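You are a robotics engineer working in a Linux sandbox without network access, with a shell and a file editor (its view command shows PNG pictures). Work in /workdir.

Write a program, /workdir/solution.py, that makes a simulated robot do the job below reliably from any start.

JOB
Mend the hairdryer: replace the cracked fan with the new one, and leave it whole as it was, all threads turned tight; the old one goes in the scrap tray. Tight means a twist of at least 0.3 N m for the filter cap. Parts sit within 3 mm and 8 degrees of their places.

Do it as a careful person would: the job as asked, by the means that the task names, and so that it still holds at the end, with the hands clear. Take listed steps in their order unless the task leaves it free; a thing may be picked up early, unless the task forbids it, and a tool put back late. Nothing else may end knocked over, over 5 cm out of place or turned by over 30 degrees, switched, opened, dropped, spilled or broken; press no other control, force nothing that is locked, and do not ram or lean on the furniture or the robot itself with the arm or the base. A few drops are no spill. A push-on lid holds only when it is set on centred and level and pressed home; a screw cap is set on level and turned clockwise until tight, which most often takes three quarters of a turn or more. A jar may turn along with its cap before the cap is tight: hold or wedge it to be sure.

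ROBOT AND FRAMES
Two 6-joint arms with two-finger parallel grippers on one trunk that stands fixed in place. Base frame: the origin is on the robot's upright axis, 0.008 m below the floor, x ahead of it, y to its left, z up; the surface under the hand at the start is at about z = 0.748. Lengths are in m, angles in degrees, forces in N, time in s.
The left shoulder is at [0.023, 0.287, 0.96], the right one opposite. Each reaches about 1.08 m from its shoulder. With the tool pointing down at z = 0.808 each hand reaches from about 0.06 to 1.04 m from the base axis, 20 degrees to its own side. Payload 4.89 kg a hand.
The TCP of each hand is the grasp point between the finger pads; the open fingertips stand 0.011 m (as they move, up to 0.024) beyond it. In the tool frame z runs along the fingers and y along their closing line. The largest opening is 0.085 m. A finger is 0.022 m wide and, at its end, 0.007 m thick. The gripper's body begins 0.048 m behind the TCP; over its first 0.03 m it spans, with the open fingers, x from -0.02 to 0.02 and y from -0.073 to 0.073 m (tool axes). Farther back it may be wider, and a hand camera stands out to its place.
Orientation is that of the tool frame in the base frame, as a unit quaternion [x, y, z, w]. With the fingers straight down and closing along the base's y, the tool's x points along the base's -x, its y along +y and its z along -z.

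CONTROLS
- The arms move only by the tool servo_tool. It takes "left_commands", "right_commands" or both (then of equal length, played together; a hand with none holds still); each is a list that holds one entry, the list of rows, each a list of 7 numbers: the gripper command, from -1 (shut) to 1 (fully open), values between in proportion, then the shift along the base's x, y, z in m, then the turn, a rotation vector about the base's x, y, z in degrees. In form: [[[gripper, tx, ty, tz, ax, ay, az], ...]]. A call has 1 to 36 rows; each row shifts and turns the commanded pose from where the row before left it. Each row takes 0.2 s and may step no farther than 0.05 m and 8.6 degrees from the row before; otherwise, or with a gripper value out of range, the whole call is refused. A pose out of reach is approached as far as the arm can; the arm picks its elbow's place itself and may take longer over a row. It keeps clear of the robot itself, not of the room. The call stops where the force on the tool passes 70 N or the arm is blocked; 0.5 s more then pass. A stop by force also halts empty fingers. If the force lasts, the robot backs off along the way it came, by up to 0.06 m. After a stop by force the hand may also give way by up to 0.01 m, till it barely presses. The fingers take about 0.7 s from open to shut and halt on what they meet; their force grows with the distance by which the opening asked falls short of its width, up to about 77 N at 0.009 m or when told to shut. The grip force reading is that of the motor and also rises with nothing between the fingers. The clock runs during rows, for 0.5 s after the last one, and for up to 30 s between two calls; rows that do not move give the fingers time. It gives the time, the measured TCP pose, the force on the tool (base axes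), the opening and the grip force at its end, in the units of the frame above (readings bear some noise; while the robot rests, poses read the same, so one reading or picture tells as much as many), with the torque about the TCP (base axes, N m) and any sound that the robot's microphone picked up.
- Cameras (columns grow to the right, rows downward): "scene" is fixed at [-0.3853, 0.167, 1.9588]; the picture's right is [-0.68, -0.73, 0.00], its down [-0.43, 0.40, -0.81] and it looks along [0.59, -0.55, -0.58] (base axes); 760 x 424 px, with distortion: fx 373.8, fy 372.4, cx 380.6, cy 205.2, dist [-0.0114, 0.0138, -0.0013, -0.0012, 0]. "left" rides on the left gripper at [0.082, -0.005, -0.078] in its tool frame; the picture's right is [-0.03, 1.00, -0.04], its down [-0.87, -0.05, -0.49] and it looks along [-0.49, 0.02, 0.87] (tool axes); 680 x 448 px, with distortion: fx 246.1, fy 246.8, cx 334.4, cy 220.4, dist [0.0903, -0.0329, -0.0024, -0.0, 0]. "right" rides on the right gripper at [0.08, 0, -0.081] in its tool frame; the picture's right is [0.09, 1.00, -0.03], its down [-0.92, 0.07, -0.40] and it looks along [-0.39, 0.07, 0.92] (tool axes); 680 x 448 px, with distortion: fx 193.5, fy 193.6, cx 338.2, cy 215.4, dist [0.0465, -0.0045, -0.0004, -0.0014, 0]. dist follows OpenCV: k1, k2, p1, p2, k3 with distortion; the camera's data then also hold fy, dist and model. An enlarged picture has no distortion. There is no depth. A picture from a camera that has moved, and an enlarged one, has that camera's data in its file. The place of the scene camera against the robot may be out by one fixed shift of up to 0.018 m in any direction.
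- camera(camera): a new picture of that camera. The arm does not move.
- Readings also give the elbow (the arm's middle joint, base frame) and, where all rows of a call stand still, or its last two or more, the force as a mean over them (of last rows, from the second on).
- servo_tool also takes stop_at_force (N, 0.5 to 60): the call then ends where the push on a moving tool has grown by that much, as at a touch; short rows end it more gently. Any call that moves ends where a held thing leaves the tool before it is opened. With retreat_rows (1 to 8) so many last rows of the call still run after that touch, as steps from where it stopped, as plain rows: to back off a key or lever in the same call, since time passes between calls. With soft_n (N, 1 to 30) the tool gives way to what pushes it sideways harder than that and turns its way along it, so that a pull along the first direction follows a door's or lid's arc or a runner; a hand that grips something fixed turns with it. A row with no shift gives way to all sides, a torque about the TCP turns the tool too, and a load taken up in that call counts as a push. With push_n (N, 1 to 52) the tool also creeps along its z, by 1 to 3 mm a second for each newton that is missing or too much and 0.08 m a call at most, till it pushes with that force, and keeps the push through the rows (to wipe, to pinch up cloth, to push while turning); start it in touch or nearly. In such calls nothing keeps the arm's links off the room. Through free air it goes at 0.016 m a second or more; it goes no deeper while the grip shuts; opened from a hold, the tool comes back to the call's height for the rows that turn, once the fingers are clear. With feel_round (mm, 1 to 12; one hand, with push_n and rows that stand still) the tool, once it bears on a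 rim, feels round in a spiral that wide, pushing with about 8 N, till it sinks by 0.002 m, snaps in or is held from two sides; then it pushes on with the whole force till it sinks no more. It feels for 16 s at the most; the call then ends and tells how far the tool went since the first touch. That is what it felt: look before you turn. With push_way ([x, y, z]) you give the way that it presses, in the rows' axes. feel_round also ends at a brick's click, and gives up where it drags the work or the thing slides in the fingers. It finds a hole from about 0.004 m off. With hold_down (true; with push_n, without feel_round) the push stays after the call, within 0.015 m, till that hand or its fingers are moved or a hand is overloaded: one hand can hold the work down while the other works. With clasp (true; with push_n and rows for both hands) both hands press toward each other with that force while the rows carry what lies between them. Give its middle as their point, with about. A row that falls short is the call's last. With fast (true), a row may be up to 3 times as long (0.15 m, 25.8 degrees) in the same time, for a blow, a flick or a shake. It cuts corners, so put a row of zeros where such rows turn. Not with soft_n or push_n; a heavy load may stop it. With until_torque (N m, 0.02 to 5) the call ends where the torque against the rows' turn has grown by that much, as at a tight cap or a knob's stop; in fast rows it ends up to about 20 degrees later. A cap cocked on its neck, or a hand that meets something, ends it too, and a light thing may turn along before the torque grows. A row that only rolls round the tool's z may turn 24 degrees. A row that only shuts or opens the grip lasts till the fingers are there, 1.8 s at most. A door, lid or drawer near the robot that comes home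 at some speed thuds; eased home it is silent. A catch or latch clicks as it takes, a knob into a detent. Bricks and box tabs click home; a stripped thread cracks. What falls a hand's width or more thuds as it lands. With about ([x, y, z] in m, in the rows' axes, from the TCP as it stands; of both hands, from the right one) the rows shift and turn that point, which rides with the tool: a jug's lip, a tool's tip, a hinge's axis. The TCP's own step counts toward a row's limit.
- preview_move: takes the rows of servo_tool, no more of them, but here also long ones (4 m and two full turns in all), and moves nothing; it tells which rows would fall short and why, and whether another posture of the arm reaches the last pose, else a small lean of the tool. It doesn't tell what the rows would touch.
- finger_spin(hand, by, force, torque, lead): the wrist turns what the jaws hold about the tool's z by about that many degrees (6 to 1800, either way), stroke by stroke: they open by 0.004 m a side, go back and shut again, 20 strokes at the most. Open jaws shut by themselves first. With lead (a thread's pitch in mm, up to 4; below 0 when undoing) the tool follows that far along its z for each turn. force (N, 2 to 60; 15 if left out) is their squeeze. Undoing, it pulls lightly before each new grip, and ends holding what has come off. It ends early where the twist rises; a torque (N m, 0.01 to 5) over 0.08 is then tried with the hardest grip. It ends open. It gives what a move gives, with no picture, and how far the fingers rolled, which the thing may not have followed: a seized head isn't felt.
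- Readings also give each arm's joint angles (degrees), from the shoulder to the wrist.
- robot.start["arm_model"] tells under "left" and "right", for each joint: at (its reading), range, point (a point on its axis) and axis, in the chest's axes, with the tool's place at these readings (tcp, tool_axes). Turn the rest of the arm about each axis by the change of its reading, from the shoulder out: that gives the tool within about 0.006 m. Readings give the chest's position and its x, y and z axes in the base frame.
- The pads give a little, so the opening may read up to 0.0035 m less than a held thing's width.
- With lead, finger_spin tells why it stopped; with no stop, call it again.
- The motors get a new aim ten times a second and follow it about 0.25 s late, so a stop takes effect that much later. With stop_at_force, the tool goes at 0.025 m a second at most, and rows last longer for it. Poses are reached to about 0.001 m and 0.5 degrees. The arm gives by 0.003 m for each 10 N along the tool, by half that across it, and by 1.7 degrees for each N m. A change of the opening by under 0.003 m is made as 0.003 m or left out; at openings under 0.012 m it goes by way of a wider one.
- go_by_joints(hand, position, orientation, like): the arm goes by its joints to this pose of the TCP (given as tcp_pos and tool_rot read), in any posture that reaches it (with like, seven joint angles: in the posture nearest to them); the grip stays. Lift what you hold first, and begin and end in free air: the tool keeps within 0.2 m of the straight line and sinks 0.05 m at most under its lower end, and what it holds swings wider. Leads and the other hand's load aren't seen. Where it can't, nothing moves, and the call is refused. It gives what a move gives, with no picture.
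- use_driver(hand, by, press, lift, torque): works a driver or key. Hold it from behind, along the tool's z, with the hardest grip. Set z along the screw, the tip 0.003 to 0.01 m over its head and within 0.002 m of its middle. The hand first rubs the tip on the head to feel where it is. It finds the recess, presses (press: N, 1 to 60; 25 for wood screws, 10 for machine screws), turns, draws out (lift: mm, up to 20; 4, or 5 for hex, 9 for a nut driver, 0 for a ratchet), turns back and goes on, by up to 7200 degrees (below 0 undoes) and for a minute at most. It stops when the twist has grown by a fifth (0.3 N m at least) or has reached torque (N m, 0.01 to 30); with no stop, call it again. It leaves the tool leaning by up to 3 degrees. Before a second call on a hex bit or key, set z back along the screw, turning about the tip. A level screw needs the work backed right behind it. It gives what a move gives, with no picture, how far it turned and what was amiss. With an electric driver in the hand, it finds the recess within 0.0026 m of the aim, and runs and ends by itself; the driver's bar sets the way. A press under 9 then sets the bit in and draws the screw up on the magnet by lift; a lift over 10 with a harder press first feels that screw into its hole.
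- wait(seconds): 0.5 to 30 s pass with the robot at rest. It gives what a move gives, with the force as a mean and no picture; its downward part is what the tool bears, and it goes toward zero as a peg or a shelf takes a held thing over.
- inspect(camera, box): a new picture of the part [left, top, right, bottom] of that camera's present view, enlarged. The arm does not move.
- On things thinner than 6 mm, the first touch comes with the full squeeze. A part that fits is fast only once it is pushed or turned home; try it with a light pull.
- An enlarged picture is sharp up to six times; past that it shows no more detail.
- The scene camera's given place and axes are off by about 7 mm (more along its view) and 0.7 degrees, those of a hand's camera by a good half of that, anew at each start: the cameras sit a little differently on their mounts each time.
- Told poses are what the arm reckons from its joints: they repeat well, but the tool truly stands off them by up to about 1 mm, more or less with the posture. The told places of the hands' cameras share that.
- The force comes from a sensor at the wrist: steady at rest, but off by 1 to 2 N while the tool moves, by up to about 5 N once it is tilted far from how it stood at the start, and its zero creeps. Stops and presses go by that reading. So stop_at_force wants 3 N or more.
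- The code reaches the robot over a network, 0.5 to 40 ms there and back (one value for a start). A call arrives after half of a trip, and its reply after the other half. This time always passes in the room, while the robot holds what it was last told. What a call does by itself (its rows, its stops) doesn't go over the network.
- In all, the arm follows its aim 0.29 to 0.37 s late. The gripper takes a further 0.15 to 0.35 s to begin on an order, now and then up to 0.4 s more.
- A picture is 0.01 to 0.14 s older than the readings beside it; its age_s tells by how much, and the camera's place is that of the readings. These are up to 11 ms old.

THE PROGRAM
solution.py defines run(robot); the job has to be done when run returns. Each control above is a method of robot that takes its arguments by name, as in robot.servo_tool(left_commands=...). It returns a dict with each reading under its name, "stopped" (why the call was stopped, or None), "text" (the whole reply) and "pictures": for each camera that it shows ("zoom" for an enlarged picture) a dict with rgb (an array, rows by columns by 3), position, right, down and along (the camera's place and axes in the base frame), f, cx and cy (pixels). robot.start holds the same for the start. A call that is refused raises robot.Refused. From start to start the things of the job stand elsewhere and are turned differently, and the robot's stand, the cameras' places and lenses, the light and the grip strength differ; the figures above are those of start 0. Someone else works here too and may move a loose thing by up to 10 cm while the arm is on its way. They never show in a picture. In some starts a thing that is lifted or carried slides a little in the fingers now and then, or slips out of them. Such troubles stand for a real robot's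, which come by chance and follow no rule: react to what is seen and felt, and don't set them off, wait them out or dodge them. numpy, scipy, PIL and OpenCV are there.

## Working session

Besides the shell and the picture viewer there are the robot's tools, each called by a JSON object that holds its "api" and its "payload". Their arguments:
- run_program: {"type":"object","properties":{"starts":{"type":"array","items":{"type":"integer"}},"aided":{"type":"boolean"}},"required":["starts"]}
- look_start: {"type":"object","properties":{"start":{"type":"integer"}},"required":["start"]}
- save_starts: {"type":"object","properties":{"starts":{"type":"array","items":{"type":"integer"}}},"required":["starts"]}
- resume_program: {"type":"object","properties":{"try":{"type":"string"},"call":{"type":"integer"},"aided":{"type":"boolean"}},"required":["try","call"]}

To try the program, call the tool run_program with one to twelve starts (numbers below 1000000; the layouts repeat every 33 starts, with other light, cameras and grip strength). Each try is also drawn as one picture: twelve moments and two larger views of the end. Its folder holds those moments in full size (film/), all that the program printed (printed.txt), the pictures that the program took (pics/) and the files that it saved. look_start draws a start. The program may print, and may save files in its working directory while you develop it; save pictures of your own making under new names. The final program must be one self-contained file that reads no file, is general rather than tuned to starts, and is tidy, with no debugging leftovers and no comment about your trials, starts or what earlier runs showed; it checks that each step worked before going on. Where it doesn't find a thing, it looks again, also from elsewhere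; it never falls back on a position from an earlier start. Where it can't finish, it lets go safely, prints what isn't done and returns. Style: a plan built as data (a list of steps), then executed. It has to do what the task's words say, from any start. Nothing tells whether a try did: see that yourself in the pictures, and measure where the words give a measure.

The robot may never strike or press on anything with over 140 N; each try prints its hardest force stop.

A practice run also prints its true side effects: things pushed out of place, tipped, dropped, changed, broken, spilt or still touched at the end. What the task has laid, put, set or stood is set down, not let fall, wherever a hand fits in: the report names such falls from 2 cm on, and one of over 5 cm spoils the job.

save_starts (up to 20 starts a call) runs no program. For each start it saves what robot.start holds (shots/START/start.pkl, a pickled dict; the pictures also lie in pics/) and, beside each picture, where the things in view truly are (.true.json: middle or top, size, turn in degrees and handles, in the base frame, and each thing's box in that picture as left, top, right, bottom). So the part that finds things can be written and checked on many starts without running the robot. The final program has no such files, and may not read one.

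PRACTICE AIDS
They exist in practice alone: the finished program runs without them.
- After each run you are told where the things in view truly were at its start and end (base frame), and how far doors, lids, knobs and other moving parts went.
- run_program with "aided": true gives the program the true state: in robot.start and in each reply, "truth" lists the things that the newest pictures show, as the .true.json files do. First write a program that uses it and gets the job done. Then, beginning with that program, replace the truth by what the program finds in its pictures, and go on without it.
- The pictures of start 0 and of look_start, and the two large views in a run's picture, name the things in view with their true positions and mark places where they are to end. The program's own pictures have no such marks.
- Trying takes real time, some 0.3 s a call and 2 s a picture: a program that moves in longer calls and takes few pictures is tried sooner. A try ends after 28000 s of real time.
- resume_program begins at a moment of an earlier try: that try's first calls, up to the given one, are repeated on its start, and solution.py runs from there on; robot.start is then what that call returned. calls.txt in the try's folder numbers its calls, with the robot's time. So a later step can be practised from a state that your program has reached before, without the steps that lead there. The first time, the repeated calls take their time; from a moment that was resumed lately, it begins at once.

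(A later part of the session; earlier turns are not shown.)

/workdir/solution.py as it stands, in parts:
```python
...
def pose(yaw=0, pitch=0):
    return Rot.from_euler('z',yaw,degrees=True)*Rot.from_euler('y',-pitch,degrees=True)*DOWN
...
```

```bash
cd /workdir
mkdir -p src; cat > src/a_arm.py <<'E'
"""Replace the cracked fan of a hairdryer that stands, nozzle down, in a bench stand."""
import itertools
from dataclasses import dataclass

import cv2
import numpy as np
from scipy import ndimage
from scipy.optimize import least_squares
from scipy.spatial.transform import Rotation

UP = np.array([0.0, 0.0, 1.0])
FULL_OPENING = 0.085
TALLEST_THING = 0.26        # assumed for whatever the cameras cannot size up
LONGEST_STRETCH = 0.803     # shoulder to wrist, with the elbow still a little bent
WIDEST_ROLL = 165.0


class Failed(Exception):
    """A step did not have the effect that it should have had."""


class Slipped(Failed):
    """The part has left the fingers."""


def unit(v):
    return v / np.linalg.norm(v, axis=-1, keepdims=True)


def heading(degrees):
    """Level unit vector(s) at this angle from the base's x."""
    a = np.radians(degrees)
    return np.stack([np.cos(a), np.sin(a), np.zeros_like(a)], axis=-1)


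def wrapped(degrees):
    return (degrees + 180.0) % 360.0 - 180.0


def at_height(point, z):
    return np.array([point[0], point[1], z])


def apart(a, b):
    """Distance as seen from above."""
    return np.linalg.norm(np.asarray(a)[..., :2] - np.asarray(b)[..., :2], axis=-1)


# --------------------------------------------------------------------------- arms

def tool_axes(yaw, pitch):
    """Tool frame(s) with a level closing line; the fingers lean by pitch toward the heading yaw."""
    yaw, pitch = np.broadcast_arrays(np.asarray(yaw, float), np.radians(pitch))
    ahead, c, s = heading(yaw), np.cos(pitch)[..., None], np.sin(pitch)[..., None]
    return np.stack([-c * ahead - s * UP, heading(yaw + 90.0), s * ahead - c * UP], axis=-1)


def tip_length(opening):
    """How far the fingertips stand beyond the TCP."""
    return float(np.interp(opening, [0.0, 0.02, 0.04, 0.055, 0.07, 0.085], [0.024, 0.024, 0.022, 0.0197, 0.016, 0.011]))


def hand_balls(opening):
    """Balls (x, y, z, radius; tool frame) that cover fingers, gripper, camera and last wrist link."""
    half, tip = opening / 2, tip_length(opening)
    finger = [(half + 0.003, tip - 0.011, 0.010), (half + 0.008, tip - 0.030, 0.013),
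              (half + 0.014, tip - 0.050, 0.018), (0.034 + 0.45 * half, -0.064, 0.021)]
    balls = [(0.0, side * y, z, r) for y, z, r in finger for side in (-1, 1)]
    balls += [(0.0, 0.0, -0.068, 0.024), (0.086, 0.0, -0.091, 0.031), (0.055, 0.0, -0.120, 0.026)]
    balls += [(0.0, 0.0, z, 0.042) for z in (-0.112, -0.15, -0.19, -0.23, -0.265)]
    return np.array(balls)


class Arm:
    """One arm: its readings, its kinematics and its plain moves."""

    def __init__(self, robot, name, readings):
        self.robot, self.name, self.readings = robot, name, readings
        self.side = 1.0 if name == "left" else -1.0
        self.shoulder = np.add(robot.start["chest position"], robot.start["arm_model"][name]["point"][0])
        self.rest = self.shoulder + [0.40, 0.0, 0.19]
        self.asked_opening = FULL_OPENING
        self.camera_shift = np.zeros(3)
        self.camera_turn = np.zeros(3)
        self.holds = None

    def read(self, what):
        return np.array(self.readings[f"{self.name}_{what}"], float)

    @property
    def position(self):
        return self.read("tcp_pos")

    @property
    def axes(self):
        return Rotation.from_quat(self.read("tool_rot")).as_matrix()

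    @property
    def opening(self):
        return float(self.read("grip_width"))

    @property
    def force(self):
        return self.read("contact_force")

    @property
    def yaw(self):
        """The tool's heading, counted on past half a turn as the wrist joint counts it."""
        joints, closing = self.read("joint angles"), self.axes[:, 1]
        by_joints = self.side * (joints[-1] - joints[0])
        return by_joints + wrapped(np.degrees(np.arctan2(-closing[0], closing[1])) - by_joints)

    @property
    def pitch(self):
        return np.degrees(np.arctan2(-self.axes[2, 0], -self.axes[2, 2]))

    def posture(self, position, yaw, pitch, opening):
        """For n poses: whether each is in reach, and the balls (n, m, 4) that cover hand, wrist and forearm."""
        position = np.atleast_2d(position)
        yaw, pitch, _ = np.broadcast_arrays(yaw, pitch, position[:, 0])
        axes = tool_axes(yaw, pitch)
        along = axes[:, :, 2]
        wrist3 = position - 0.242 * along
        out = wrist3 - self.shoulder
        pan = np.degrees(np.arctan2(out[:, 1], out[:, 0])
                         + self.side * np.arcsin(np.clip(0.134 / apart(wrist3, self.shoulder), 0, 1)))
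        across = heading(pan + 90.0)
        link = unit(np.cross(along, across))
        wrist2 = wrist3 - 0.1 * link
        wrist1 = wrist2 + self.side * 0.134 * across
        stretch = np.linalg.norm(wrist1 - self.shoulder, axis=1)
        line = unit(wrist1 - self.shoulder)
        foot = (stretch ** 2 + 0.425 ** 2 - 0.392 ** 2) / (2 * stretch)
        rise = np.sqrt(np.maximum(0.425 ** 2 - foot ** 2, 0.0))
        elbow = self.shoulder + foot[:, None] * line + rise[:, None] * np.cross(line, across)
        roll = np.degrees(np.arctan2(-np.sum(axes[:, :, 1] * link, 1), -np.sum(axes[:, :, 0] * link, 1)))
        roll = yaw - pan + wrapped(roll - (yaw - pan))
        in_reach = ((stretch < LONGEST_STRETCH) & (stretch > 0.25) & (np.abs(roll) < WIDEST_ROLL)
                    & (np.abs(np.sum(along * across, 1)) < 0.85))
        hand = hand_balls(opening)
        links = [(wrist2 + wrist3) / 2, wrist2, (wrist1 + wrist2) / 2, wrist1]
        links += [wrist1 + t * (elbow - wrist1) for t in (0.12, 0.24, 0.36, 0.48)]
        centres = np.concatenate([position[:, None] + np.einsum("nij,mj->nmi", axes, hand[:, :3]),
                                  np.stack(links, axis=1)], axis=1)
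        radii = np.broadcast_to(np.r_[hand[:, 3], [0.046] * len(links)], centres.shape[:2])
        return in_reach, np.concatenate([centres, radii[..., None]], axis=2)

    def play(self, steps, **options):
        """Play rows of (shift, turn) with the present grip; the reply of the last call made."""
        grip = float(np.clip(2 * self.asked_opening / FULL_OPENING - 1, -1, 1))
        rows = [[grip, *map(float, step)] for step in steps]
        for first in range(0, len(rows), 36):
            reply = self.robot.servo_tool(**{f"{self.name}_commands": [rows[first:first + 36]]}, **options)
            self.readings.update(reply)
            if reply["stopped"]:
                break
        return reply

    def stay(self, rows=2, **options):
        return self.play(np.zeros((rows, 6)), **options)

    def grip(self, opening):
        self.asked_opening = opening
        return self.stay()

    def shift(self, by, step=0.03, **options):
        count = max(1, int(np.ceil(np.linalg.norm(by) / step)))
        return self.play([np.r_[np.asarray(by) / count, 0, 0, 0]] * count, **options)

    def move(self, position, yaw=None, pitch=None, step=0.035, **options):
        """Go in a straight line to a pose; the wrist winds by way of the yaws in between."""
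        start = np.array([self.yaw, self.pitch])
        end = np.array([start[0] if yaw is None else yaw, start[1] if pitch is None else pitch])
        way = position - self.position
        count = int(max(1, np.ceil(np.linalg.norm(way) / step), np.ceil(np.linalg.norm(end - start) / 7.5)))
        frames = Rotation.from_matrix([self.axes, *tool_axes(*np.linspace(start, end, count + 1)[1:].T)])
        turns = (frames[1:] * frames[:-1].inv()).as_rotvec(degrees=True)
        return self.play([np.r_[way / count, turn] for turn in turns], **options)

    def settle(self, position, yaw, pitch):
        """Take out what is left of the way to a pose."""
        for _ in range(3):
            if np.linalg.norm(position - self.position) < 0.0003:
                return
            self.move(position, yaw, pitch, step=0.01)
        if np.linalg.norm(position - self.position) > 0.004:
            raise Failed(f"the {self.name} hand does not get to where it should")

    def touch_down(self, depth, force=4.0):
        """Go down by depth at most; whether the hand, or what it holds, met something."""
        return bool(self.shift(-depth * UP, step=0.0015, stop_at_force=force)["stopped"])
E
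cat > tmp/e9.py <<'E'
import pickle
def proj(pic,P):
    P=np.atleast_2d(P)-pic['position']
    z=P@pic['along']; x=P@pic['right']/z; y=P@pic['down']/z
    k1,k2,p1,p2,k3=pic['dist']
    r=x*x+y*y; s=1+r*(k1+r*(k2+r*k3))
    return np.stack([pic['f']*x*s+pic['cx'],pic['fy']*y*s+pic['cy']],-1)
def run(robot):
    rd=dict(robot.start); arms=[Arm(robot,n,rd) for n in('left','right')]
    th={t['name']:t for t in robot.start['truth']}; out=[]
    def snap(a,tag,P=None,rad=None):
        if P is None: r=robot.camera(camera=a.name); pic=r['pictures'][a.name]
        else:
            p0=robot.start['pictures'][a.name]; R0=Rotation.from_quat(robot.start[a.name+'_tool_rot']).as_matrix(); M=a.axes@R0.T
            pic=dict(p0,position=a.position+M@(p0['position']-robot.start[a.name+'_tcp_pos']),right=M@p0['right'],down=M@p0['down'],along=M@p0['along'])
            u,v=proj(pic,P)[0]; h=rad*pic['f']/((P-pic['position'])@pic['along'])
            r=robot.inspect(camera=a.name,box=[int(max(0,u-h)),int(max(0,v-h)),int(min(680,u+h)),int(min(448,v+h))]); pic=r['pictures']['zoom']
        th.update({t['name']:t for t in r['truth']})
        out.append(dict(tag=tag,pic=dict(pic),hand=a.name,p=a.position,axes=a.axes,truth=r['truth'],j=a.read('joint angles')))
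    y0=np.mean([a.position[1] for a in arms])
    for a in arms: a.move(a.rest,0,0)
    for a in arms:
        for x,y in [(0.66,0.26),(0.80,0.26),(0.94,0.26),(0.94,0.08),(0.80,0.06),(0.66,0.08)]:
            p=np.array([x,y0+a.side*y,1.08])
            while not a.posture(p,0,0,0.085)[0][0]: p=p-0.005*unit(at_height(p-a.shoulder,0))
            r=a.move(p,0,0)
            if r['stopped'] or np.linalg.norm(p-a.position)>0.002: print('short',p,a.position,r['stopped'])
            snap(a,'survey')
        a.move(a.rest,0,0)
    c=at_height(th['filter cap']['centre'],th['filter cap']['foot_top_z'][1]); f=np.array(th['new fan']['centre'])
    a=min(arms,key=lambda a:apart(a.shoulder,c)); b=[x for x in arms if x is not a][0]
    pan=np.degrees(np.arctan2(*(c-a.shoulder)[[1,0]]))+a.side*9
    for yaw,dz,back in [(-135,0.115,-0.03),(-45,0.115,0.03),(45,0.115,-0.03),(135,0.115,0.03)]:
        p=c+dz*UP-back*heading(pan+yaw)*0.5
        a.move(p,pan+yaw,0); snap(a,'cap',c,0.04)
    a.move(a.position+0.03*UP); a.move(a.rest,0,0)
    a=min(arms,key=lambda a:apart(a.shoulder,f)); yaw=np.degrees(np.arctan2(*(f-a.shoulder)[[1,0]]))
    p=at_height(f,1.05)
    while not a.posture(p,yaw,0,0.085)[0][0]: p=p-0.005*unit(at_height(p-a.shoulder,0))
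    a.move(p,yaw,0); snap(a,'fan',f,0.06)
    pickle.dump(dict(views=out,truth=th,start={k:v for k,v in robot.start.items()}),open('views.pkl','wb'))
E
cat src/a_arm.py tmp/e9.py > solution.py; df -h /workdir | tail -1
```

```text
/dev/vda        252G  1.7G   80G   2% /
```

{"api": "run_program", "payload": {"starts": [7,9,10,15,17,18,20,25,29,30], "aided": true}}

```text
start 7: the program ran to its end; ended at 52 s after 40 calls; force stops 0; side effects: none; picture: runs/015_start7/film.png
truly, at the start (base frame, m): new fan middle [0.735, -0.188, 0.748], turned 1.0 degrees; filter cap middle [0.779, -0.114, 0.888], turned -94.0 degrees; scrap tray inside top [0.817, 0.042, 0.742], turned -84.0 degrees; hair color box middle [0.646, -0.3, 0.816], turned -14.0 degrees; display head middle [0.713, -0.545, 0.85], turned -60.0 degrees; blue hair spike middle [0.677, -0.367, 0.786], turned -72.0 degrees; hair spray can middle [0.802, -0.286, 0.844], turned -176.0 degrees; green hair spike middle [0.734, -0.348, 0.781], turned -91.0 degrees; yellow hair spike middle [0.799, -0.395, 0.788], turned -149.0 degrees; hair color box middle [0.864, -0.475, 0.816], turned -134.0 degrees; orange hair spike middle [0.844, -0.368, 0.775], turned -54.0 degrees; cordless hairdryer middle [0.835, -0.118, 0.818], turned -94.0 degrees
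truly, at the end (base frame, m): new fan middle [0.735, -0.188, 0.748], turned 1.0 degrees; filter cap middle [0.779, -0.114, 0.888], turned -94.0 degrees; scrap tray inside top [0.817, 0.042, 0.742], turned -84.0 degrees; hair spray can middle [0.802, -0.286, 0.844], turned -176.0 degrees; cordless hairdryer middle [0.835, -0.118, 0.818], turned -94.0 degrees; hair color box middle [0.646, -0.3, 0.816], turned -14.0 degrees; green hair spike middle [0.734, -0.348, 0.781], turned -91.0 degrees; blue hair spike middle [0.677, -0.367, 0.786], turned -72.0 degrees; yellow hair spike middle [0.799, -0.395, 0.788], turned -149.0 degrees; orange hair spike middle [0.844, -0.368, 0.775], turned -54.0 degrees; dryer leaflet middle [1.043, -0.147, 0.867], turned -95.0 degrees; scrap tray middle [0.817, 0.042, 0.752], turned -84.0 degrees; hair color box middle [0.864, -0.475, 0.816], turned -134.0 degrees; display head middle [0.713, -0.545, 0.85], turned -60.0 degrees

start 9: the program ran to its end; ended at 53 s after 40 calls; force stops 0; side effects: none; picture: runs/015_start9/film.png
truly, at the start (base frame, m): new fan middle [0.726, 0.116, 0.747], turned -177.0 degrees; filter cap middle [0.781, 0.003, 0.887], turned -87.0 degrees; scrap tray inside top [0.832, -0.118, 0.741], turned -116.0 degrees; silver shampoo bottle middle [0.661, -0.134, 0.832], turned -169.0 degrees; blue hair spike middle [0.688, -0.306, 0.787], turned -127.0 degrees; cordless hairdryer middle [0.838, 0.006, 0.817], turned -87.0 degrees; scalp massager middle [0.865, 0.136, 0.816], turned 115.0 degrees; green hair spike middle [0.762, -0.229, 0.782], turned -105.0 degrees
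truly, at the end (base frame, m): new fan middle [0.726, 0.116, 0.747], turned -177.0 degrees; filter cap middle [0.781, 0.003, 0.887], turned -87.0 degrees; scrap tray inside top [0.832, -0.118, 0.741], turned -116.0 degrees; cordless hairdryer middle [0.838, 0.006, 0.817], turned -87.0 degrees; scalp massager middle [0.865, 0.136, 0.816], turned 115.0 degrees; silver shampoo bottle middle [0.661, -0.134, 0.832], turned -169.0 degrees; scrap tray middle [0.832, -0.118, 0.751], turned -116.0 degrees; display head middle [0.766, -0.49, 0.855], turned -105.0 degrees; dryer leaflet middle [1.088, -0.008, 0.873], turned -89.0 degrees; green hair spike middle [0.762, -0.229, 0.782], turned -105.0 degrees

start 10: the program ran to its end; ended at 52 s after 40 calls; force stops 0; side effects: none; picture: runs/015_start10/film.png
truly, at the start (base frame, m): new fan middle [0.924, -0.071, 0.759], turned -176.0 degrees; filter cap middle [0.792, 0.046, 0.899], turned -87.0 degrees; scrap tray inside top [0.788, 0.203, 0.753], turned -98.0 degrees; disinfectant jar middle [0.705, -0.155, 0.876], turned 163.0 degrees; cordless hairdryer middle [0.849, 0.049, 0.829], turned -87.0 degrees; blue hair spike middle [0.807, -0.264, 0.794], turned -53.0 degrees; green hair spike middle [0.83, -0.178, 0.789], turned -109.0 degrees
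truly, at the end (base frame, m): new fan middle [0.924, -0.071, 0.759], turned -176.0 degrees; filter cap middle [0.792, 0.046, 0.899], turned -87.0 degrees; scrap tray inside top [0.788, 0.203, 0.753], turned -98.0 degrees; disinfectant jar middle [0.705, -0.155, 0.876], turned 163.0 degrees; cordless hairdryer middle [0.849, 0.049, 0.829], turned -87.0 degrees; green hair spike middle [0.83, -0.178, 0.789], turned -109.0 degrees; orange hair spike middle [0.895, -0.228, 0.783], turned -42.0 degrees; blue hair spike middle [0.807, -0.264, 0.794], turned -53.0 degrees; yellow hair spike middle [0.885, -0.287, 0.795], turned -125.0 degrees; dryer leaflet middle [1.088, 0.057, 0.882], turned -91.0 degrees; display head middle [0.878, -0.449, 0.854], turned -34.0 degrees; scrap tray middle [0.788, 0.203, 0.763], turned -98.0 degrees

start 15: the program ran to its end; ended at 52 s after 40 calls; force stops 0; side effects: none; picture: runs/015_start15/film.png
truly, at the start (base frame, m): new fan middle [0.904, -0.287, 0.756], turned 133.0 degrees; filter cap middle [0.847, -0.195, 0.9], turned -97.0 degrees; scrap tray inside top [0.875, -0.006, 0.75], turned -92.0 degrees; dry shampoo can middle [0.708, -0.264, 0.841], turned 151.0 degrees; silver shampoo bottle middle [0.725, -0.128, 0.841], turned 175.0 degrees; blue hair spike middle [0.723, -0.489, 0.792], turned -151.0 degrees; green hair spike middle [0.782, -0.396, 0.787], turned -43.0 degrees; cordless hairdryer middle [0.905, -0.202, 0.827], turned -97.0 degrees
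truly, at the end (base frame, m): new fan middle [0.904, -0.287, 0.756], turned 133.0 degrees; filter cap middle [0.847, -0.195, 0.9], turned -97.0 degrees; scrap tray inside top [0.875, -0.006, 0.75], turned -92.0 degrees; cordless hairdryer middle [0.905, -0.202, 0.827], turned -97.0 degrees; dry shampoo can middle [0.708, -0.264, 0.841], turned 151.0 degrees; silver shampoo bottle middle [0.725, -0.128, 0.841], turned 175.0 degrees; green hair spike middle [0.782, -0.396, 0.787], turned -43.0 degrees; orange hair spike middle [0.899, -0.464, 0.781], turned -70.0 degrees; hair color box middle [0.924, -0.53, 0.824], turned 123.0 degrees; dryer leaflet middle [1.144, -0.277, 0.873], turned -94.0 degrees; blue hair spike middle [0.723, -0.489, 0.792], turned -151.0 degrees; yellow hair spike middle [0.822, -0.55, 0.794], turned -144.0 degrees; scrap tray middle [0.875, -0.006, 0.76], turned -92.0 degrees

start 17: the program ran to its end; ended at 51 s after 40 calls; force stops 0; side effects: none; picture: runs/015_start17/film.png
truly, at the start (base frame, m): new fan middle [0.85, -0.256, 0.745], turned 161.0 degrees; filter cap middle [0.837, -0.168, 0.891], turned -96.0 degrees; scrap tray inside top [0.856, 0.018, 0.739], turned -82.0 degrees; hair spray can middle [0.713, -0.336, 0.84], turned 83.0 degrees; hair color box middle [0.705, -0.223, 0.813], turned -12.0 degrees; blue hair spike middle [0.71, -0.432, 0.781], turned -49.0 degrees; green hair spike middle [0.829, -0.47, 0.776], turned -51.0 degrees; display head middle [0.801, -0.663, 0.843], turned -122.0 degrees
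truly, at the end (base frame, m): new fan middle [0.85, -0.256, 0.745], turned 161.0 degrees; filter cap middle [0.837, -0.168, 0.891], turned -96.0 degrees; scrap tray inside top [0.856, 0.018, 0.739], turned -82.0 degrees; cordless hairdryer middle [0.895, -0.174, 0.818], turned -96.0 degrees; hair spray can middle [0.713, -0.336, 0.84], turned 83.0 degrees; hair color box middle [0.705, -0.223, 0.813], turned -12.0 degrees; orange hair spike middle [0.884, -0.382, 0.77], turned -138.0 degrees; dryer leaflet middle [1.123, -0.181, 0.876], turned -94.0 degrees; green hair spike middle [0.829, -0.47, 0.776], turned -51.0 degrees; blue hair spike middle [0.71, -0.432, 0.781], turned -49.0 degrees; yellow hair spike middle [0.88, -0.491, 0.783], turned -103.0 degrees; scrap tray middle [0.856, 0.018, 0.749], turned -82.0 degrees

start 18: the program ran to its end; ended at 53 s after 40 calls; force stops 0; side effects: none; picture: runs/015_start18/film.png
truly, at the start (base frame, m): new fan middle [0.727, -0.095, 0.753], turned -53.0 degrees; filter cap middle [0.783, 0.078, 0.896], turned -90.0 degrees; scrap tray inside top [0.781, 0.26, 0.748], turned -71.0 degrees; dry shampoo can middle [0.652, 0.057, 0.839], turned -128.0 degrees; green hair spike middle [0.734, -0.211, 0.783], turned -119.0 degrees; blue hair spike middle [0.683, -0.284, 0.788], turned -61.0 degrees; orange hair spike middle [0.805, -0.17, 0.778], turned -65.0 degrees; cordless hairdryer middle [0.841, 0.078, 0.825], turned -90.0 degrees; display head middle [0.759, -0.437, 0.849], turned -87.0 degrees; yellow hair spike middle [0.834, -0.3, 0.79], turned -37.0 degrees
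truly, at the end (base frame, m): new fan middle [0.727, -0.095, 0.753], turned -53.0 degrees; filter cap middle [0.783, 0.078, 0.896], turned -90.0 degrees; scrap tray inside top [0.781, 0.26, 0.748], turned -71.0 degrees; dry shampoo can middle [0.652, 0.057, 0.839], turned -128.0 degrees; cordless hairdryer middle [0.841, 0.078, 0.825], turned -90.0 degrees; green hair spike middle [0.734, -0.211, 0.783], turned -119.0 degrees; orange hair spike middle [0.805, -0.17, 0.778], turned -65.0 degrees; blue hair spike middle [0.683, -0.284, 0.788], turned -61.0 degrees; yellow hair spike middle [0.834, -0.3, 0.79], turned -37.0 degrees; display head middle [0.759, -0.437, 0.849], turned -87.0 degrees; pen pot middle [0.911, -0.347, 0.793], turned -155.0 degrees; dryer leaflet middle [1.061, 0.061, 0.879], turned -90.0 degrees

start 20: the program ran to its end; ended at 58 s after 40 calls; force stops 0; side effects: none; picture: runs/015_start20/film.png
truly, at the start (base frame, m): new fan middle [0.813, -0.321, 0.757], turned -156.0 degrees; filter cap middle [0.79, -0.155, 0.897], turned -94.0 degrees; scrap tray inside top [0.835, -0.008, 0.752], turned -85.0 degrees; hair spray can middle [0.659, -0.325, 0.853], turned -149.0 degrees; blue hair spike middle [0.652, -0.495, 0.793], turned -74.0 degrees; green hair spike middle [0.726, -0.423, 0.789], turned -79.0 degrees; yellow hair spike middle [0.771, -0.467, 0.795], turned -73.0 degrees; display head middle [0.782, -0.638, 0.855], turned -61.0 degrees; dry shampoo can middle [0.919, -0.496, 0.843], turned 7.0 degrees; orange hair spike middle [0.856, -0.394, 0.783], turned -45.0 degrees; cordless hairdryer middle [0.846, -0.16, 0.827], turned -94.0 degrees
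truly, at the end (base frame, m): new fan middle [0.813, -0.321, 0.757], turned -156.0 degrees; filter cap middle [0.79, -0.155, 0.897], turned -94.0 degrees; scrap tray inside top [0.835, -0.008, 0.752], turned -85.0 degrees; hair spray can middle [0.659, -0.325, 0.853], turned -149.0 degrees; cordless hairdryer middle [0.846, -0.16, 0.827], turned -94.0 degrees; orange hair spike middle [0.856, -0.394, 0.783], turned -45.0 degrees; dry shampoo can middle [0.919, -0.496, 0.843], turned 7.0 degrees; green hair spike middle [0.726, -0.423, 0.789], turned -79.0 degrees; yellow hair spike middle [0.771, -0.467, 0.795], turned -73.0 degrees; blue hair spike middle [0.652, -0.495, 0.793], turned -74.0 degrees; dryer leaflet middle [1.071, -0.194, 0.871], turned -91.0 degrees; display head middle [0.782, -0.638, 0.855], turned -61.0 degrees; scrap tray middle [0.835, -0.008, 0.762], turned -85.0 degrees

start 25: the program ran to its end; ended at 52 s after 40 calls; force stops 0; side effects: none; picture: runs/015_start25/film.png
truly, at the start (base frame, m): new fan middle [0.962, -0.044, 0.758], turned -123.0 degrees; filter cap middle [0.818, 0.075, 0.907], turned -86.0 degrees; scrap tray inside top [0.823, 0.232, 0.752], turned -83.0 degrees; silver shampoo bottle middle [0.767, -0.071, 0.843], turned 95.0 degrees; cordless hairdryer middle [0.879, 0.079, 0.832], turned -86.0 degrees; scrap tray middle [0.823, 0.232, 0.762], turned -83.0 degrees
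truly, at the end (base frame, m): new fan middle [0.962, -0.044, 0.758], turned -123.0 degrees; filter cap middle [0.818, 0.075, 0.907], turned -86.0 degrees; scrap tray inside top [0.823, 0.232, 0.752], turned -83.0 degrees; silver shampoo bottle middle [0.767, -0.071, 0.843], turned 95.0 degrees; cordless hairdryer middle [0.879, 0.079, 0.832], turned -86.0 degrees; green hair spike middle [0.843, -0.142, 0.786], turned -45.0 degrees; orange hair spike middle [0.897, -0.154, 0.781], turned -84.0 degrees; blue hair spike middle [0.835, -0.254, 0.791], turned -56.0 degrees; dry shampoo can middle [1.005, -0.277, 0.843], turned -146.0 degrees; yellow hair spike middle [0.942, -0.253, 0.793], turned -96.0 degrees; display head middle [0.813, -0.41, 0.85], turned -123.0 degrees; dryer leaflet middle [1.129, 0.101, 0.881], turned -87.0 degrees; scrap tray middle [0.823, 0.232, 0.762], turned -83.0 degrees

start 29: the program ran to its end; ended at 51 s after 40 calls; force stops 0; side effects: none; picture: runs/015_start29/film.png
truly, at the start (base frame, m): new fan middle [0.741, -0.034, 0.746], turned -96.0 degrees; filter cap middle [0.768, -0.122, 0.891], turned -94.0 degrees; scrap tray inside top [0.819, 0.034, 0.74], turned -111.0 degrees; disinfectant jar middle [0.68, -0.238, 0.863], turned 92.0 degrees; blue hair spike middle [0.674, -0.418, 0.782], turned -36.0 degrees
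truly, at the end (base frame, m): new fan middle [0.741, -0.034, 0.746], turned -96.0 degrees; filter cap middle [0.768, -0.122, 0.891], turned -94.0 degrees; scrap tray inside top [0.819, 0.034, 0.74], turned -111.0 degrees; cordless hairdryer middle [0.827, -0.126, 0.818], turned -94.0 degrees; disinfectant jar middle [0.68, -0.238, 0.863], turned 92.0 degrees; scrap tray middle [0.819, 0.034, 0.75], turned -111.0 degrees; dryer leaflet middle [1.068, -0.093, 0.86], turned -88.0 degrees; green hair spike middle [0.741, -0.323, 0.777], turned -55.0 degrees; orange hair spike middle [0.812, -0.343, 0.771], turned -120.0 degrees

start 30: the program ran to its end; ended at 52 s after 40 calls; force stops 0; side effects: none; picture: runs/015_start30/film.png
truly, at the start (base frame, m): new fan middle [0.854, 0.177, 0.743], turned 30.0 degrees; filter cap middle [0.805, 0.105, 0.888], turned -87.0 degrees; scrap tray inside top [0.801, 0.298, 0.737], turned -89.0 degrees; blue hair spike middle [0.747, -0.157, 0.779], turned -113.0 degrees; display head middle [0.774, -0.375, 0.842], turned -75.0 degrees
truly, at the end (base frame, m): new fan middle [0.854, 0.177, 0.743], turned 30.0 degrees; filter cap middle [0.805, 0.105, 0.888], turned -87.0 degrees; scrap tray inside top [0.801, 0.298, 0.737], turned -89.0 degrees; cordless hairdryer middle [0.864, 0.109, 0.815], turned -87.0 degrees; dryer leaflet middle [1.096, 0.146, 0.869], turned -82.0 degrees; scrap tray middle [0.801, 0.298, 0.747], turned -89.0 degrees; neck duster middle [0.875, -0.092, 0.804], turned -84.0 degrees; green hair spike middle [0.801, -0.122, 0.774], turned -75.0 degrees; display head middle [0.774, -0.375, 0.842], turned -75.0 degrees
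```

```bash
cd /workdir; cat runs/015_*/printed.txt
cat > tmp/data.py <<'E'
import pickle,glob
def load(i): return pickle.load(open(sorted(glob.glob(f'/workdir/runs/*_start{i}/views.pkl'))[0],'rb'))
STARTS=[7,9,10,15,17,18,20,25,29,30]
E
python3 - <<'E'
import sys; sys.path.insert(0,'tmp')
from data import *
import numpy as np,cv2
ims=[]
for s,k in [(29,10),(29,11),(10,10),(18,5),(18,12),(18,16)]:
    v=load(s)['views'][k]; ims.append(cv2.resize(v['pic']['rgb'][::-1,::-1,::-1],(680,448)))
cv2.imwrite('tmp/a.png',np.vstack([np.hstack(ims[i:i+2]) for i in (0,2,4)]))
E
```

```text
(no output)
```

View /workdir/tmp/a.png

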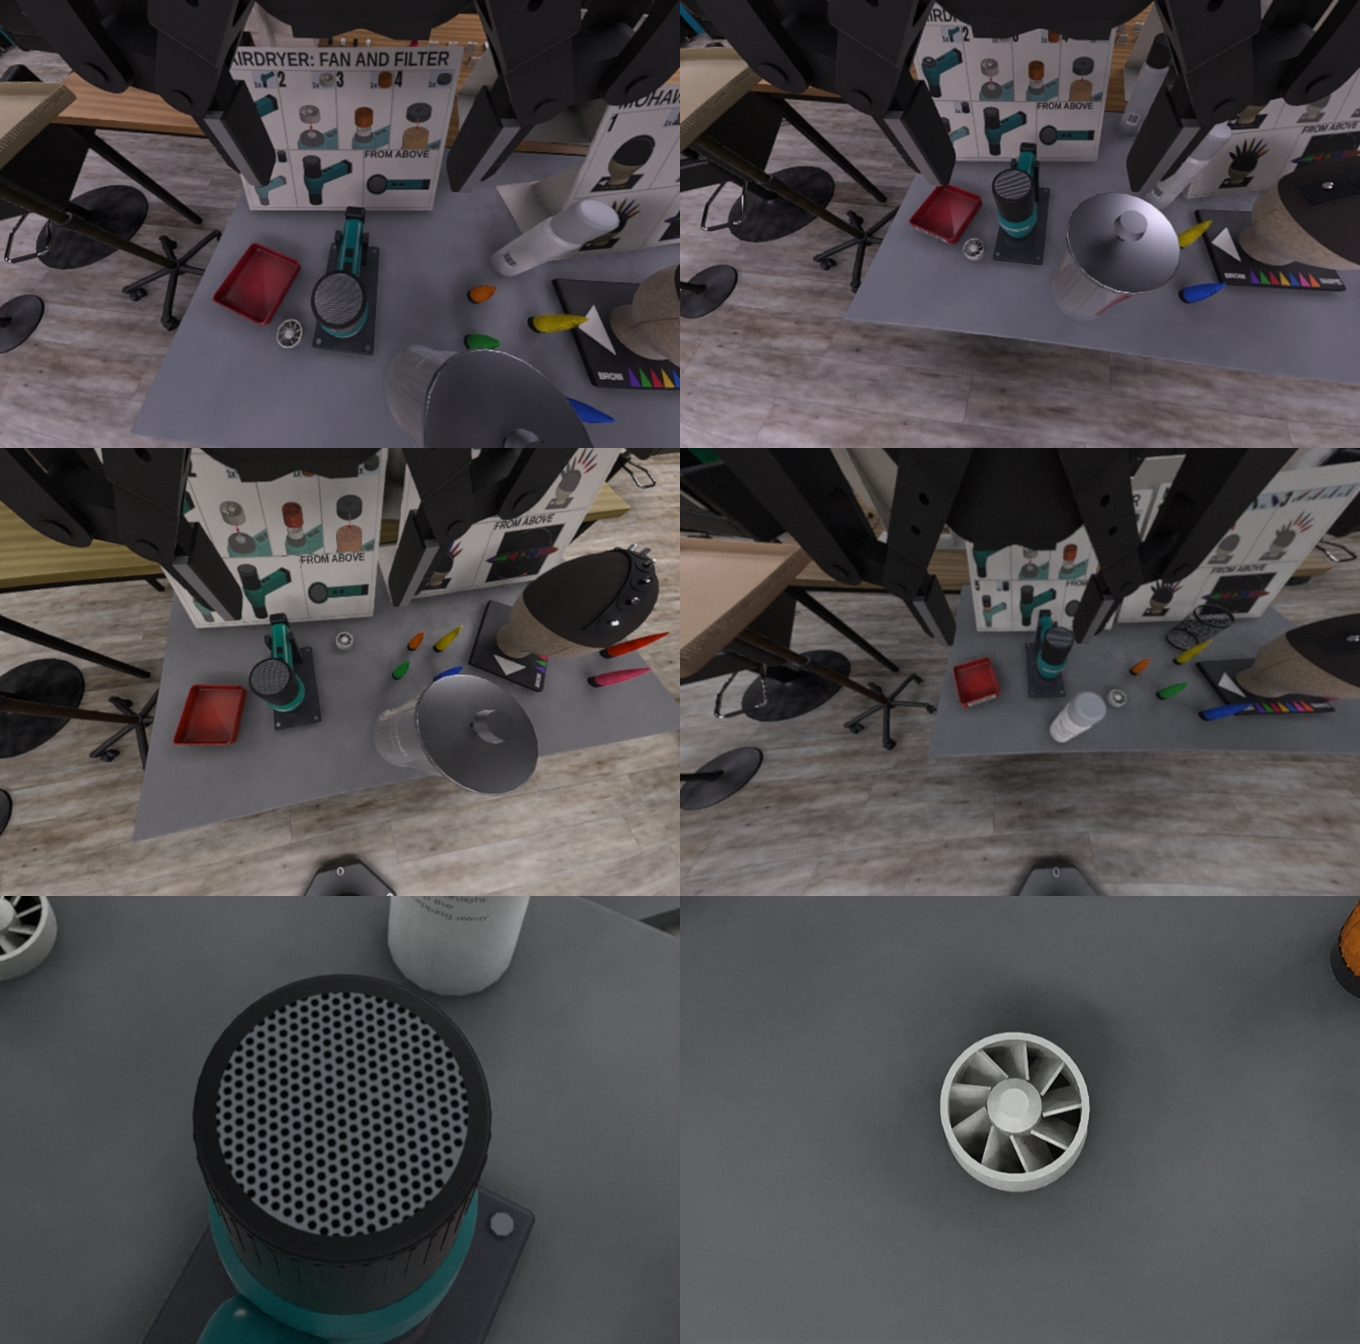

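```bash
cd /workdir; cat > src/b_sight.py <<'E'


# --------------------------------------------------------------------------- pictures

def brightness(rgb):
    return np.log(rgb.mean(axis=-1) + 8.0)


def warmth(rgb):
    """High on orange and brown, near zero on grey."""
    return np.maximum(np.log((rgb[..., 0] + 12.0) / (rgb[..., 2] + 12.0)), 0.0)


def redness(rgb):
    return np.log((rgb[..., 0] + 10.0) / (rgb[..., 1:].max(axis=-1) + 10.0))


def tealness(rgb):
    return np.log((rgb[..., 1:].min(axis=-1) + 10.0) / (rgb[..., 0] + 10.0))


def disc(radius):
    """Structuring element; the radius is in cells."""
    size = 2 * int(round(radius)) + 1
    return cv2.getStructuringElement(cv2.MORPH_ELLIPSE, (size, size))


class Grid:
    """Level raster: rows run along the base's x, columns along its y."""

    def __init__(self, middle, half_size, cell):
        self.cell = cell
        self.corner = np.asarray(middle)[:2] - half_size
        self.shape = tuple(np.round(2 * np.broadcast_to(half_size, 2) / cell).astype(int) + 1)

    def points(self, z):
        index = np.moveaxis(np.indices(self.shape), 0, -1)
        return np.dstack([self.corner + index * self.cell, np.full(self.shape, z)])

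    def place(self, index, z):
        return at_height(self.corner + np.asarray(index) * self.cell, z)

    def index(self, points):
        return (np.asarray(points)[..., :2] - self.corner) / self.cell


class View:
    """A picture from a hand's camera, placed with that camera's latest calibration."""

    def __init__(self, picture, arm):
        self.picture, self.arm = picture, arm
        self.tcp, self.tool, self.opening = arm.position, arm.axes, arm.opening
        self.rgb = np.asarray(picture["rgb"], np.float32)
        self.told_axes = np.column_stack([picture["right"], picture["down"], picture["along"]])

    @property
    def origin(self):
        return self.picture["position"] + self.tool @ self.arm.camera_shift

    @property
    def axes(self):
        return Rotation.from_rotvec(self.tool @ self.arm.camera_turn).as_matrix() @ self.told_axes

    def sights(self, points):
        """Lines of sight to points, in the camera's own frame."""
        return (points - self.origin) @ self.axes

    def pixels(self, sights):
        lens = self.picture
        depth = np.maximum(sights[..., 2], 1e-4)
        x, y = sights[..., 0] / depth, sights[..., 1] / depth
        k1, k2, p1, p2, k3 = np.zeros(5) if lens.get("dist") is None else lens["dist"]
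        r2 = np.minimum(x * x + y * y, (lens["cx"] ** 2 + lens["cy"] ** 2) / lens["f"] ** 2)
        radial = 1 + r2 * (k1 + r2 * (k2 + r2 * k3))
        u = x * radial + 2 * p1 * x * y + p2 * (r2 + 2 * x * x)
        v = y * radial + 2 * p2 * x * y + p1 * (r2 + 2 * y * y)
        return lens["f"] * u + lens["cx"], lens.get("fy", lens["f"]) * v + lens["cy"]

    def meet(self, sights, point, normal=UP):
        """Where lines of sight meet a plane."""
        rays = sights @ self.axes.T
        return self.origin + rays * ((point - self.origin) @ normal / (rays @ normal))[..., None]

    def sample(self, points):
        """The colours at a 2-D array of points, and which of the points lie inside the picture."""
        u, v = self.pixels(self.sights(points))
        inside = (u > 1) & (v > 1) & (u < self.rgb.shape[1] - 2) & (v < self.rgb.shape[0] - 2)
        u, v = (np.clip(a, -9, 9999).astype(np.float32) for a in (u, v))
        return cv2.remap(self.rgb, u, v, cv2.INTER_LINEAR, borderMode=cv2.BORDER_REPLICATE), inside

    def past_fingers(self, points):
        """Which points the gripper cannot hide."""
        eye, rays = (self.origin - self.tcp) @ self.tool, (points - self.origin) @ self.tool
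        cross = eye + rays * ((eye[0] - 0.014) / np.maximum(-rays[..., :1], 1e-6))
        return (cross[..., 2] > tip_length(self.opening) + 0.004) | (np.abs(cross[..., 1]) > 0.085)

    def top_view(self, grid, z):
        """The picture laid out on a level plane, and where that is valid."""
        points = grid.points(z)
        rgb, inside = self.sample(points)
        return rgb, inside & self.past_fingers(points)


# --------------------------------------------------------------------------- round parts

@dataclass(frozen=True)
class Edge:
    """A circle on a part, across which a shade changes."""
    radius: float
    height: float           # over the part's foot
    shade: object
    outward: int            # +1 where the shade rises outward, -1 where it falls
    half: int = 0           # +1: seen on the camera's side only, -1: on the far side only
    holes: float = 0.0      # radius of dark holes to be filled in beforehand

    def shades(self, rgb, cell):
        shades = self.shade(rgb).astype(np.float32)
        return cv2.morphologyEx(shades, cv2.MORPH_CLOSE, disc(self.holes / cell)) if self.holes else shades

    def shows(self, outward, to_camera):
        """Which of the circle's points, given by their outward directions, can be seen."""
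        return self.half * (outward[..., :2] @ unit(to_camera[:2])) > -0.05


@dataclass(frozen=True)
class Part:
    """A round part at nominal size. Heights are over its foot; seat is its foot's depth under the closed cap's top."""
    name: str
    radius: float
    height: float
    tips_at: float
    squeeze: float
    seat: float
    edges: tuple


CAP = Part("filter cap", 0.0274, 0.054, 0.028, 0.012, 0.054,
           (Edge(0.0232, 0.054, brightness, -1, holes=0.0016),))
GUARD = Part("fan guard", 0.0230, 0.039, 0.010, 0.005, 0.043,
             (Edge(0.0230, 0.0, warmth, -1, 1), Edge(0.0210, 0.028, warmth, 1, 1)))
OLD_FAN = Part("cracked fan", 0.0192, 0.019, 0.003, 0.012, 0.039,
               (Edge(0.0192, 0.016, warmth, -1, -1), Edge(0.0192, 0.0, warmth, -1, 1)))
NEW_FAN = Part("new fan", 0.0192, 0.019, 0.003, 0.006, 0.039,
               (Edge(0.0192, 0.016, brightness, -1, -1), Edge(0.0174, 0.016, brightness, 1, 1)))
DRYER_HEIGHT = 0.178        # from the table to the closed cap's top
HANDLE_DEPTH = 0.063        # of the handle's top under the closed cap's top


def ring_match(shades, radius, weights=None):
    """For each cell, how well the shade rises outward on a circle round it (-1 to 1; radius in cells)."""
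    smooth = cv2.GaussianBlur(shades, (0, 0), 0.9)
    slope = np.stack(np.gradient(smooth), axis=-1)
    slope /= np.sqrt(np.sum(slope ** 2, axis=-1, keepdims=True) + 0.03 ** 2)
    reach = int(radius) + 3
    offsets = np.moveaxis(np.mgrid[-reach:reach + 1, -reach:reach + 1], 0, -1) + 1e-6
    ring = np.exp(-0.5 * ((np.linalg.norm(offsets, axis=-1) - radius) / 0.6) ** 2)
    if weights:
        ring = ring * weights(unit(offsets))
    kernel = (unit(offsets) * ring[..., None] / ring.sum()).astype(np.float32)
    return sum(cv2.filter2D(np.ascontiguousarray(slope[..., i]), -1, kernel[..., i]) for i in (0, 1))


def peaks(score, count, spacing):
    """Indices of the highest local maxima, best first."""
    tops = np.argwhere((score == ndimage.maximum_filter(score, spacing)) & (score > 0.1))
    return tops[np.argsort(-score[tuple(tops.T)])[:count]]


def likely_feet(view, part, scale, near, within, count=1):
    """The places around near where one picture best shows the part standing upright."""
    cell = max(0.0004, 1.2 * np.linalg.norm(near - view.origin) / view.picture["f"])
    grid = Grid(near, within + 1.3 * part.radius, cell)
    score = 0.0
    for edge in part.edges:
        rgb, inside = view.sample(grid.points(near[2] + scale * edge.height))
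        match = ring_match(edge.shades(rgb, cell), scale * edge.radius / cell,
                           lambda outward, edge=edge: edge.shows(outward, view.origin - near))
        score = score + edge.outward * match * inside / len(part.edges)
    score = score * (apart(grid.points(0.0), near) <= within)
    return [grid.place(index, near[2]) for index in peaks(score, count, int(0.01 / cell))]


def trace_edge(view, edge, scale, foot, band, axis=UP):
    """Lines of sight to the edge within band of where it is expected, and how many were looked for."""
    cell, radius = 0.0001, scale * edge.radius
    first = unit(np.cross(axis, [0.0, 1.0, 0.0]))
    angles = np.arange(0.0, 2 * np.pi, cell / radius)
    outward = np.outer(np.cos(angles), first) + np.outer(np.sin(angles), np.cross(axis, first))
    offsets = np.arange(-band - 0.004, band + 0.004, cell)
    centre = foot + scale * edge.height * axis
    rgb, inside = view.sample(centre + outward[:, None] * (radius + offsets)[None, :, None])
    blur = max(2.0, 0.8 * np.linalg.norm(centre - view.origin) / view.picture["f"] / cell)
    rise = edge.outward * blur * ndimage.gaussian_filter(edge.shades(rgb, cell), (3.0, blur), order=(0, 1))
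    spokes = np.linspace(0, len(angles), 120, endpoint=False).astype(int)
    spokes = spokes[edge.shows(outward[spokes], view.origin - centre)]
    rise = np.where(inside & (np.abs(offsets) <= band), rise, 0.0)[spokes]
    found = offsets[rise.argmax(axis=1)]
    clear = (rise.max(axis=1) > 0.025) & (np.abs(found) < band - cell)
    points = centre + outward[spokes] * (radius + found)[:, None]
    return view.sights(points[clear]), len(spokes)


def edge_misses(view, sights, edge, scale, foot, axis=UP):
    """How far traced points lie off the edge of a part with this foot and axis."""
    centre = foot + scale * edge.height * axis
    return np.linalg.norm(view.meet(sights, centre, axis) - centre, axis=-1) - scale * edge.radius


@dataclass
class Sighting:
    foot: np.ndarray
    axis: np.ndarray
    match: float            # share of the part's edges that the picture shows

    @property
    def tilt(self):
        return np.degrees(np.arccos(self.axis[2]))


def fit_part(view, part, scale, foot, free_height=False, hinge=None, axis=UP):
    """Fit the part's edges to one picture: its place on the level, and if asked its height and its tilt about hinge."""
    free = np.array([True, True, free_height, hinge is not None])
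    hinge = np.zeros(3) if hinge is None else hinge

    def posed(values):
        change = np.zeros(4)
        change[free] = values
        return foot + change[:3], Rotation.from_rotvec(hinge * change[3] / part.radius).apply(axis)

    def misses(values):
        return np.concatenate([edge_misses(view, sights, edge, scale, *posed(values))
                               for edge, (sights, _) in zip(part.edges, traces)])

    values = np.zeros(free.sum())
    for band in (0.0025, 0.0014, 0.0008):
        place, direction = posed(values)
        traces = [trace_edge(view, edge, scale, place, band, direction) for edge in part.edges]
        if sum(len(sights) for sights, _ in traces) < 20:
            return Sighting(foot, axis, 0.0)
        values = least_squares(misses, values, loss="cauchy", f_scale=band / 6, bounds=(-0.02, 0.02),
                               x_scale=0.001, gtol=None).x
    match = np.sum(np.abs(misses(values)) < 0.0004) / sum(count for _, count in traces)
    return Sighting(*posed(values), match)


def agreed_match(views, grid, part, scale, foot_z):
    """How well several pictures agree on the part's first edge, for each cell of the grid."""
    edge, total, count = part.edges[0], 0.0, 1.5
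    for view in views:
        rgb, valid = view.top_view(grid, foot_z + scale * edge.height)
        match = ring_match(edge.shade(rgb).astype(np.float32), scale * edge.radius / grid.cell)
        total, count = total + edge.outward * match * valid, count + valid
    return total / count


def handle_heading(views, top, scale):
    """The way the teal handle points from the dryer's axis, and how teal that strip is (0 to 1)."""
    angles = np.arange(-180.0, 180.0, 0.5)
    along, across = (a.ravel() for a in np.meshgrid(np.linspace(0.04, 0.118, 20), np.linspace(-0.016, 0.016, 13)))
    strips = top + scale * (heading(angles)[:, None] * along[:, None] + heading(angles + 90)[:, None] * across[:, None]
                            - (HANDLE_DEPTH + 0.015) * UP)
    teal, seen = 0.0, len(along)
    for view in views:
        rgb, inside = view.sample(strips)
        valid = inside & view.past_fingers(strips)
        teal, seen = teal + np.sum((tealness(rgb) > 0.3) & valid, axis=1), seen + valid.sum(axis=1)
    share = ndimage.gaussian_filter1d(teal / seen, 3, mode="wrap")
    return angles[share.argmax()], share.max()


def find_dryer(views, middle):
    """The middle of the cap's top: a light disc in a dark rim with a teal handle below it. None if not seen."""
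    grid = Grid(middle, np.array([0.24, 0.36]), 0.002)
    heights = np.arange(0.885, 0.965, 0.006)
    score = np.stack([agreed_match(views, grid, CAP, 1.02, z - 1.02 * CAP.height) for z in heights], axis=-1)
    tops = [(grid.place(index[:2], heights[index[2]]), score[tuple(index)]) for index in peaks(score, 8, 15)]
    rated = [(ring * handle_heading(views, top, 1.02)[1], top) for top, ring in tops]
    rating, top = max(rated, key=lambda pair: pair[0], default=(0.0, None))
    return top if rating > 0.12 else None


def calibrate_camera(arm, views, top, scale, cap_known):
    """Set the camera's true place on its hand from pictures of the cap. Gives the cap's top and the dryer's scale."""
    edge, traced = CAP.edges[0], []
    for view in views:
        fits = [fit_part(view, CAP, scale, foot, free_height=True)
                for lift in (-0.006, 0.0, 0.006)
                for foot in likely_feet(view, CAP, scale, top + (lift - scale * CAP.height) * UP, 0.014)]
        best = max(fits, key=lambda fit: fit.match, default=None)
        if best and best.match > 0.6:
            traced.append((view, trace_edge(view, edge, scale, best.foot, 0.0008)[0]))
    if len(traced) < len(views) - 1:
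        raise Failed(f"the {arm.name} camera does not see the filter cap clearly")

    def applied(values):
        arm.camera_shift, arm.camera_turn = values[:3] * 0.003, values[3:6] * 0.005
        return (top, scale) if cap_known else (top + values[6:9] * 0.02, scale + values[9] * 0.1)

    def misses(values):
        new_top, new_scale = applied(values)
        foot = new_top - new_scale * CAP.height * UP
        return np.concatenate([edge_misses(view, sights, edge, new_scale, foot) / 0.0002 for view, sights in traced]
                              + [np.tile(0.3 * values, 60)])

    return applied(least_squares(misses, np.zeros(10), loss="soft_l1").x)
E
cat > tmp/off.py <<'E'
import sys,glob,time; sys.path.insert(0,'/workdir/tmp')
from data import *
exec(compile(''.join(open(f).read() for f in sorted(glob.glob('/workdir/src/[a-z]_*.py'))),'sol','exec'))
np.set_printoptions(precision=2,suppress=True,linewidth=200)
class FA:
    def __init__(s,n): s.name=n; s.camera_shift=np.zeros(3); s.camera_turn=np.zeros(3); s.opening=0.085
def get(i):
    d=load(i); arms={n:FA(n) for n in('left','right')}; V={}
    for v in d['views']:
        a=arms[v['hand']]; a.position=v['p']; a.axes=v['axes']; a.opening=v.get('w',0.085)
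        V.setdefault(v['tag'],[]).append(View(v['pic'],a))
    return V,d['truth']
E
cat > tmp/t1.py <<'E'
from off import *
for i in STARTS:
    V,th=get(i); t=time.time()
    c=at_height(th['filter cap']['centre'],th['filter cap']['foot_top_z'][1]); tz=th['new fan']['foot_top_z'][0]
    mid=np.array([0.8,np.mean([v.origin[1] for v in V['survey']]),0])
    top=find_dryer(V['survey'],mid); h=handle_heading(V['survey'],top,1.02)
    arm=V['cap'][0].arm
    top2,s=calibrate_camera(arm,V['cap'],top,1.02,False)
    f=at_height(th['new fan']['centre'],tz); v=V['fan'][0]
    fit=fit_part(v,NEW_FAN,s,likely_feet(v,NEW_FAN,s,f,0.03)[0])
    print(i,(top-c)*1e3,'hd %.1f %.2f'%(h[0]-th['filter cap']['yaw']-90,h[1]),(top2-c)*1e3,'s %.3f %.3f'%(s,(c[2]-tz)/.178),arm.camera_shift*1e3,np.degrees(arm.camera_turn),'fan',v.arm is arm,(fit.foot-f)[:2]*1e3,'%.2f'%fit.match,'%.0fs'%(time.time()-t))
E
cd tmp; python3 t1.py
```

```text
7 [-1.    2.37 -6.  ] hd 1.0 0.61 [-0.09  0.33  6.08] s 0.973 0.989 [-2.11  0.69  0.04] [ 0.01 -0.23  0.33] fan True [1.23 1.02] 0.51 6s
9 [-1.    0.49  1.  ] hd 1.0 0.67 [0.6  0.41 4.75] s 0.975 0.994 [ 0.   0.8 -1.9] [-0.05 -0.04 -0.85] fan True [0.75 0.24] 0.49 5s
10 [ 0.  -1.6 -5. ] hd 0.0 0.67 [ 0.09 -0.38 -0.78] s 0.976 0.989 [-1.86  1.71 -0.09] [-0.09 -0.12  0.16] fan False [1.22 0.26] 0.99 5s
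15 [-3.   -0.11 -6.  ] hd 1.5 0.58 [-0.04  0.06  9.79] s 0.995 1.017 [-5.89  0.43  0.74] [ 0.03 -0.01 -0.04] fan True [ 4.58 -0.01] 0.39 5s
17 [ 1.   -5.02  2.  ] hd 1.5 0.64 [-0.31 -0.48  1.46] s 1.011 1.034 [ 3.18  3.52 -0.27] [ 0.16 -0.12  0.2 ] fan True [0.76 3.08] 0.55 5s
18 [ 1.   -0.73 -9.  ] hd 0.0 0.72 [-0.74 -0.44 -6.75] s 1.005 1.011 [ 2.79  1.61 -0.78] [-0.11  0.05  0.66] fan False [1.17 1.68] 0.97 5s
20 [ 0.   -0.15 -9.  ] hd 0.5 0.64 [-0.13  0.01 -8.43] s 0.978 0.989 [ 2.7  -0.94  0.71] [-0.03 -0.09  0.38] fan True [-2.    0.38] 0.64 6s
25 [ 0.    1.95 -3.  ] hd -2.0 0.60 [0.5  0.06 0.22] s 1.046 1.056 [-0.24 -0.08 -0.69] [ 0.07 -0.07  0.75] fan False [0.04 1.71] 1.00 5s
29 [ 0.   -1.33 -4.  ] hd 1.0 0.71 [ 0.33 -0.19  6.12] s 1.009 1.028 [-3.08  1.71  0.29] [-0.06  0.03 -0.23] fan True [2.41 1.05] 0.50 5s
30 [-1.   -4.94 -1.  ] hd -1.0 0.69 [ 0.72 -0.24 -5.29] s 1.017 1.028 [-0.9   5.29 -0.21] [-0.28 -0.01  0.02] fan True [-0.72 -0.81] 0.98 5s
```

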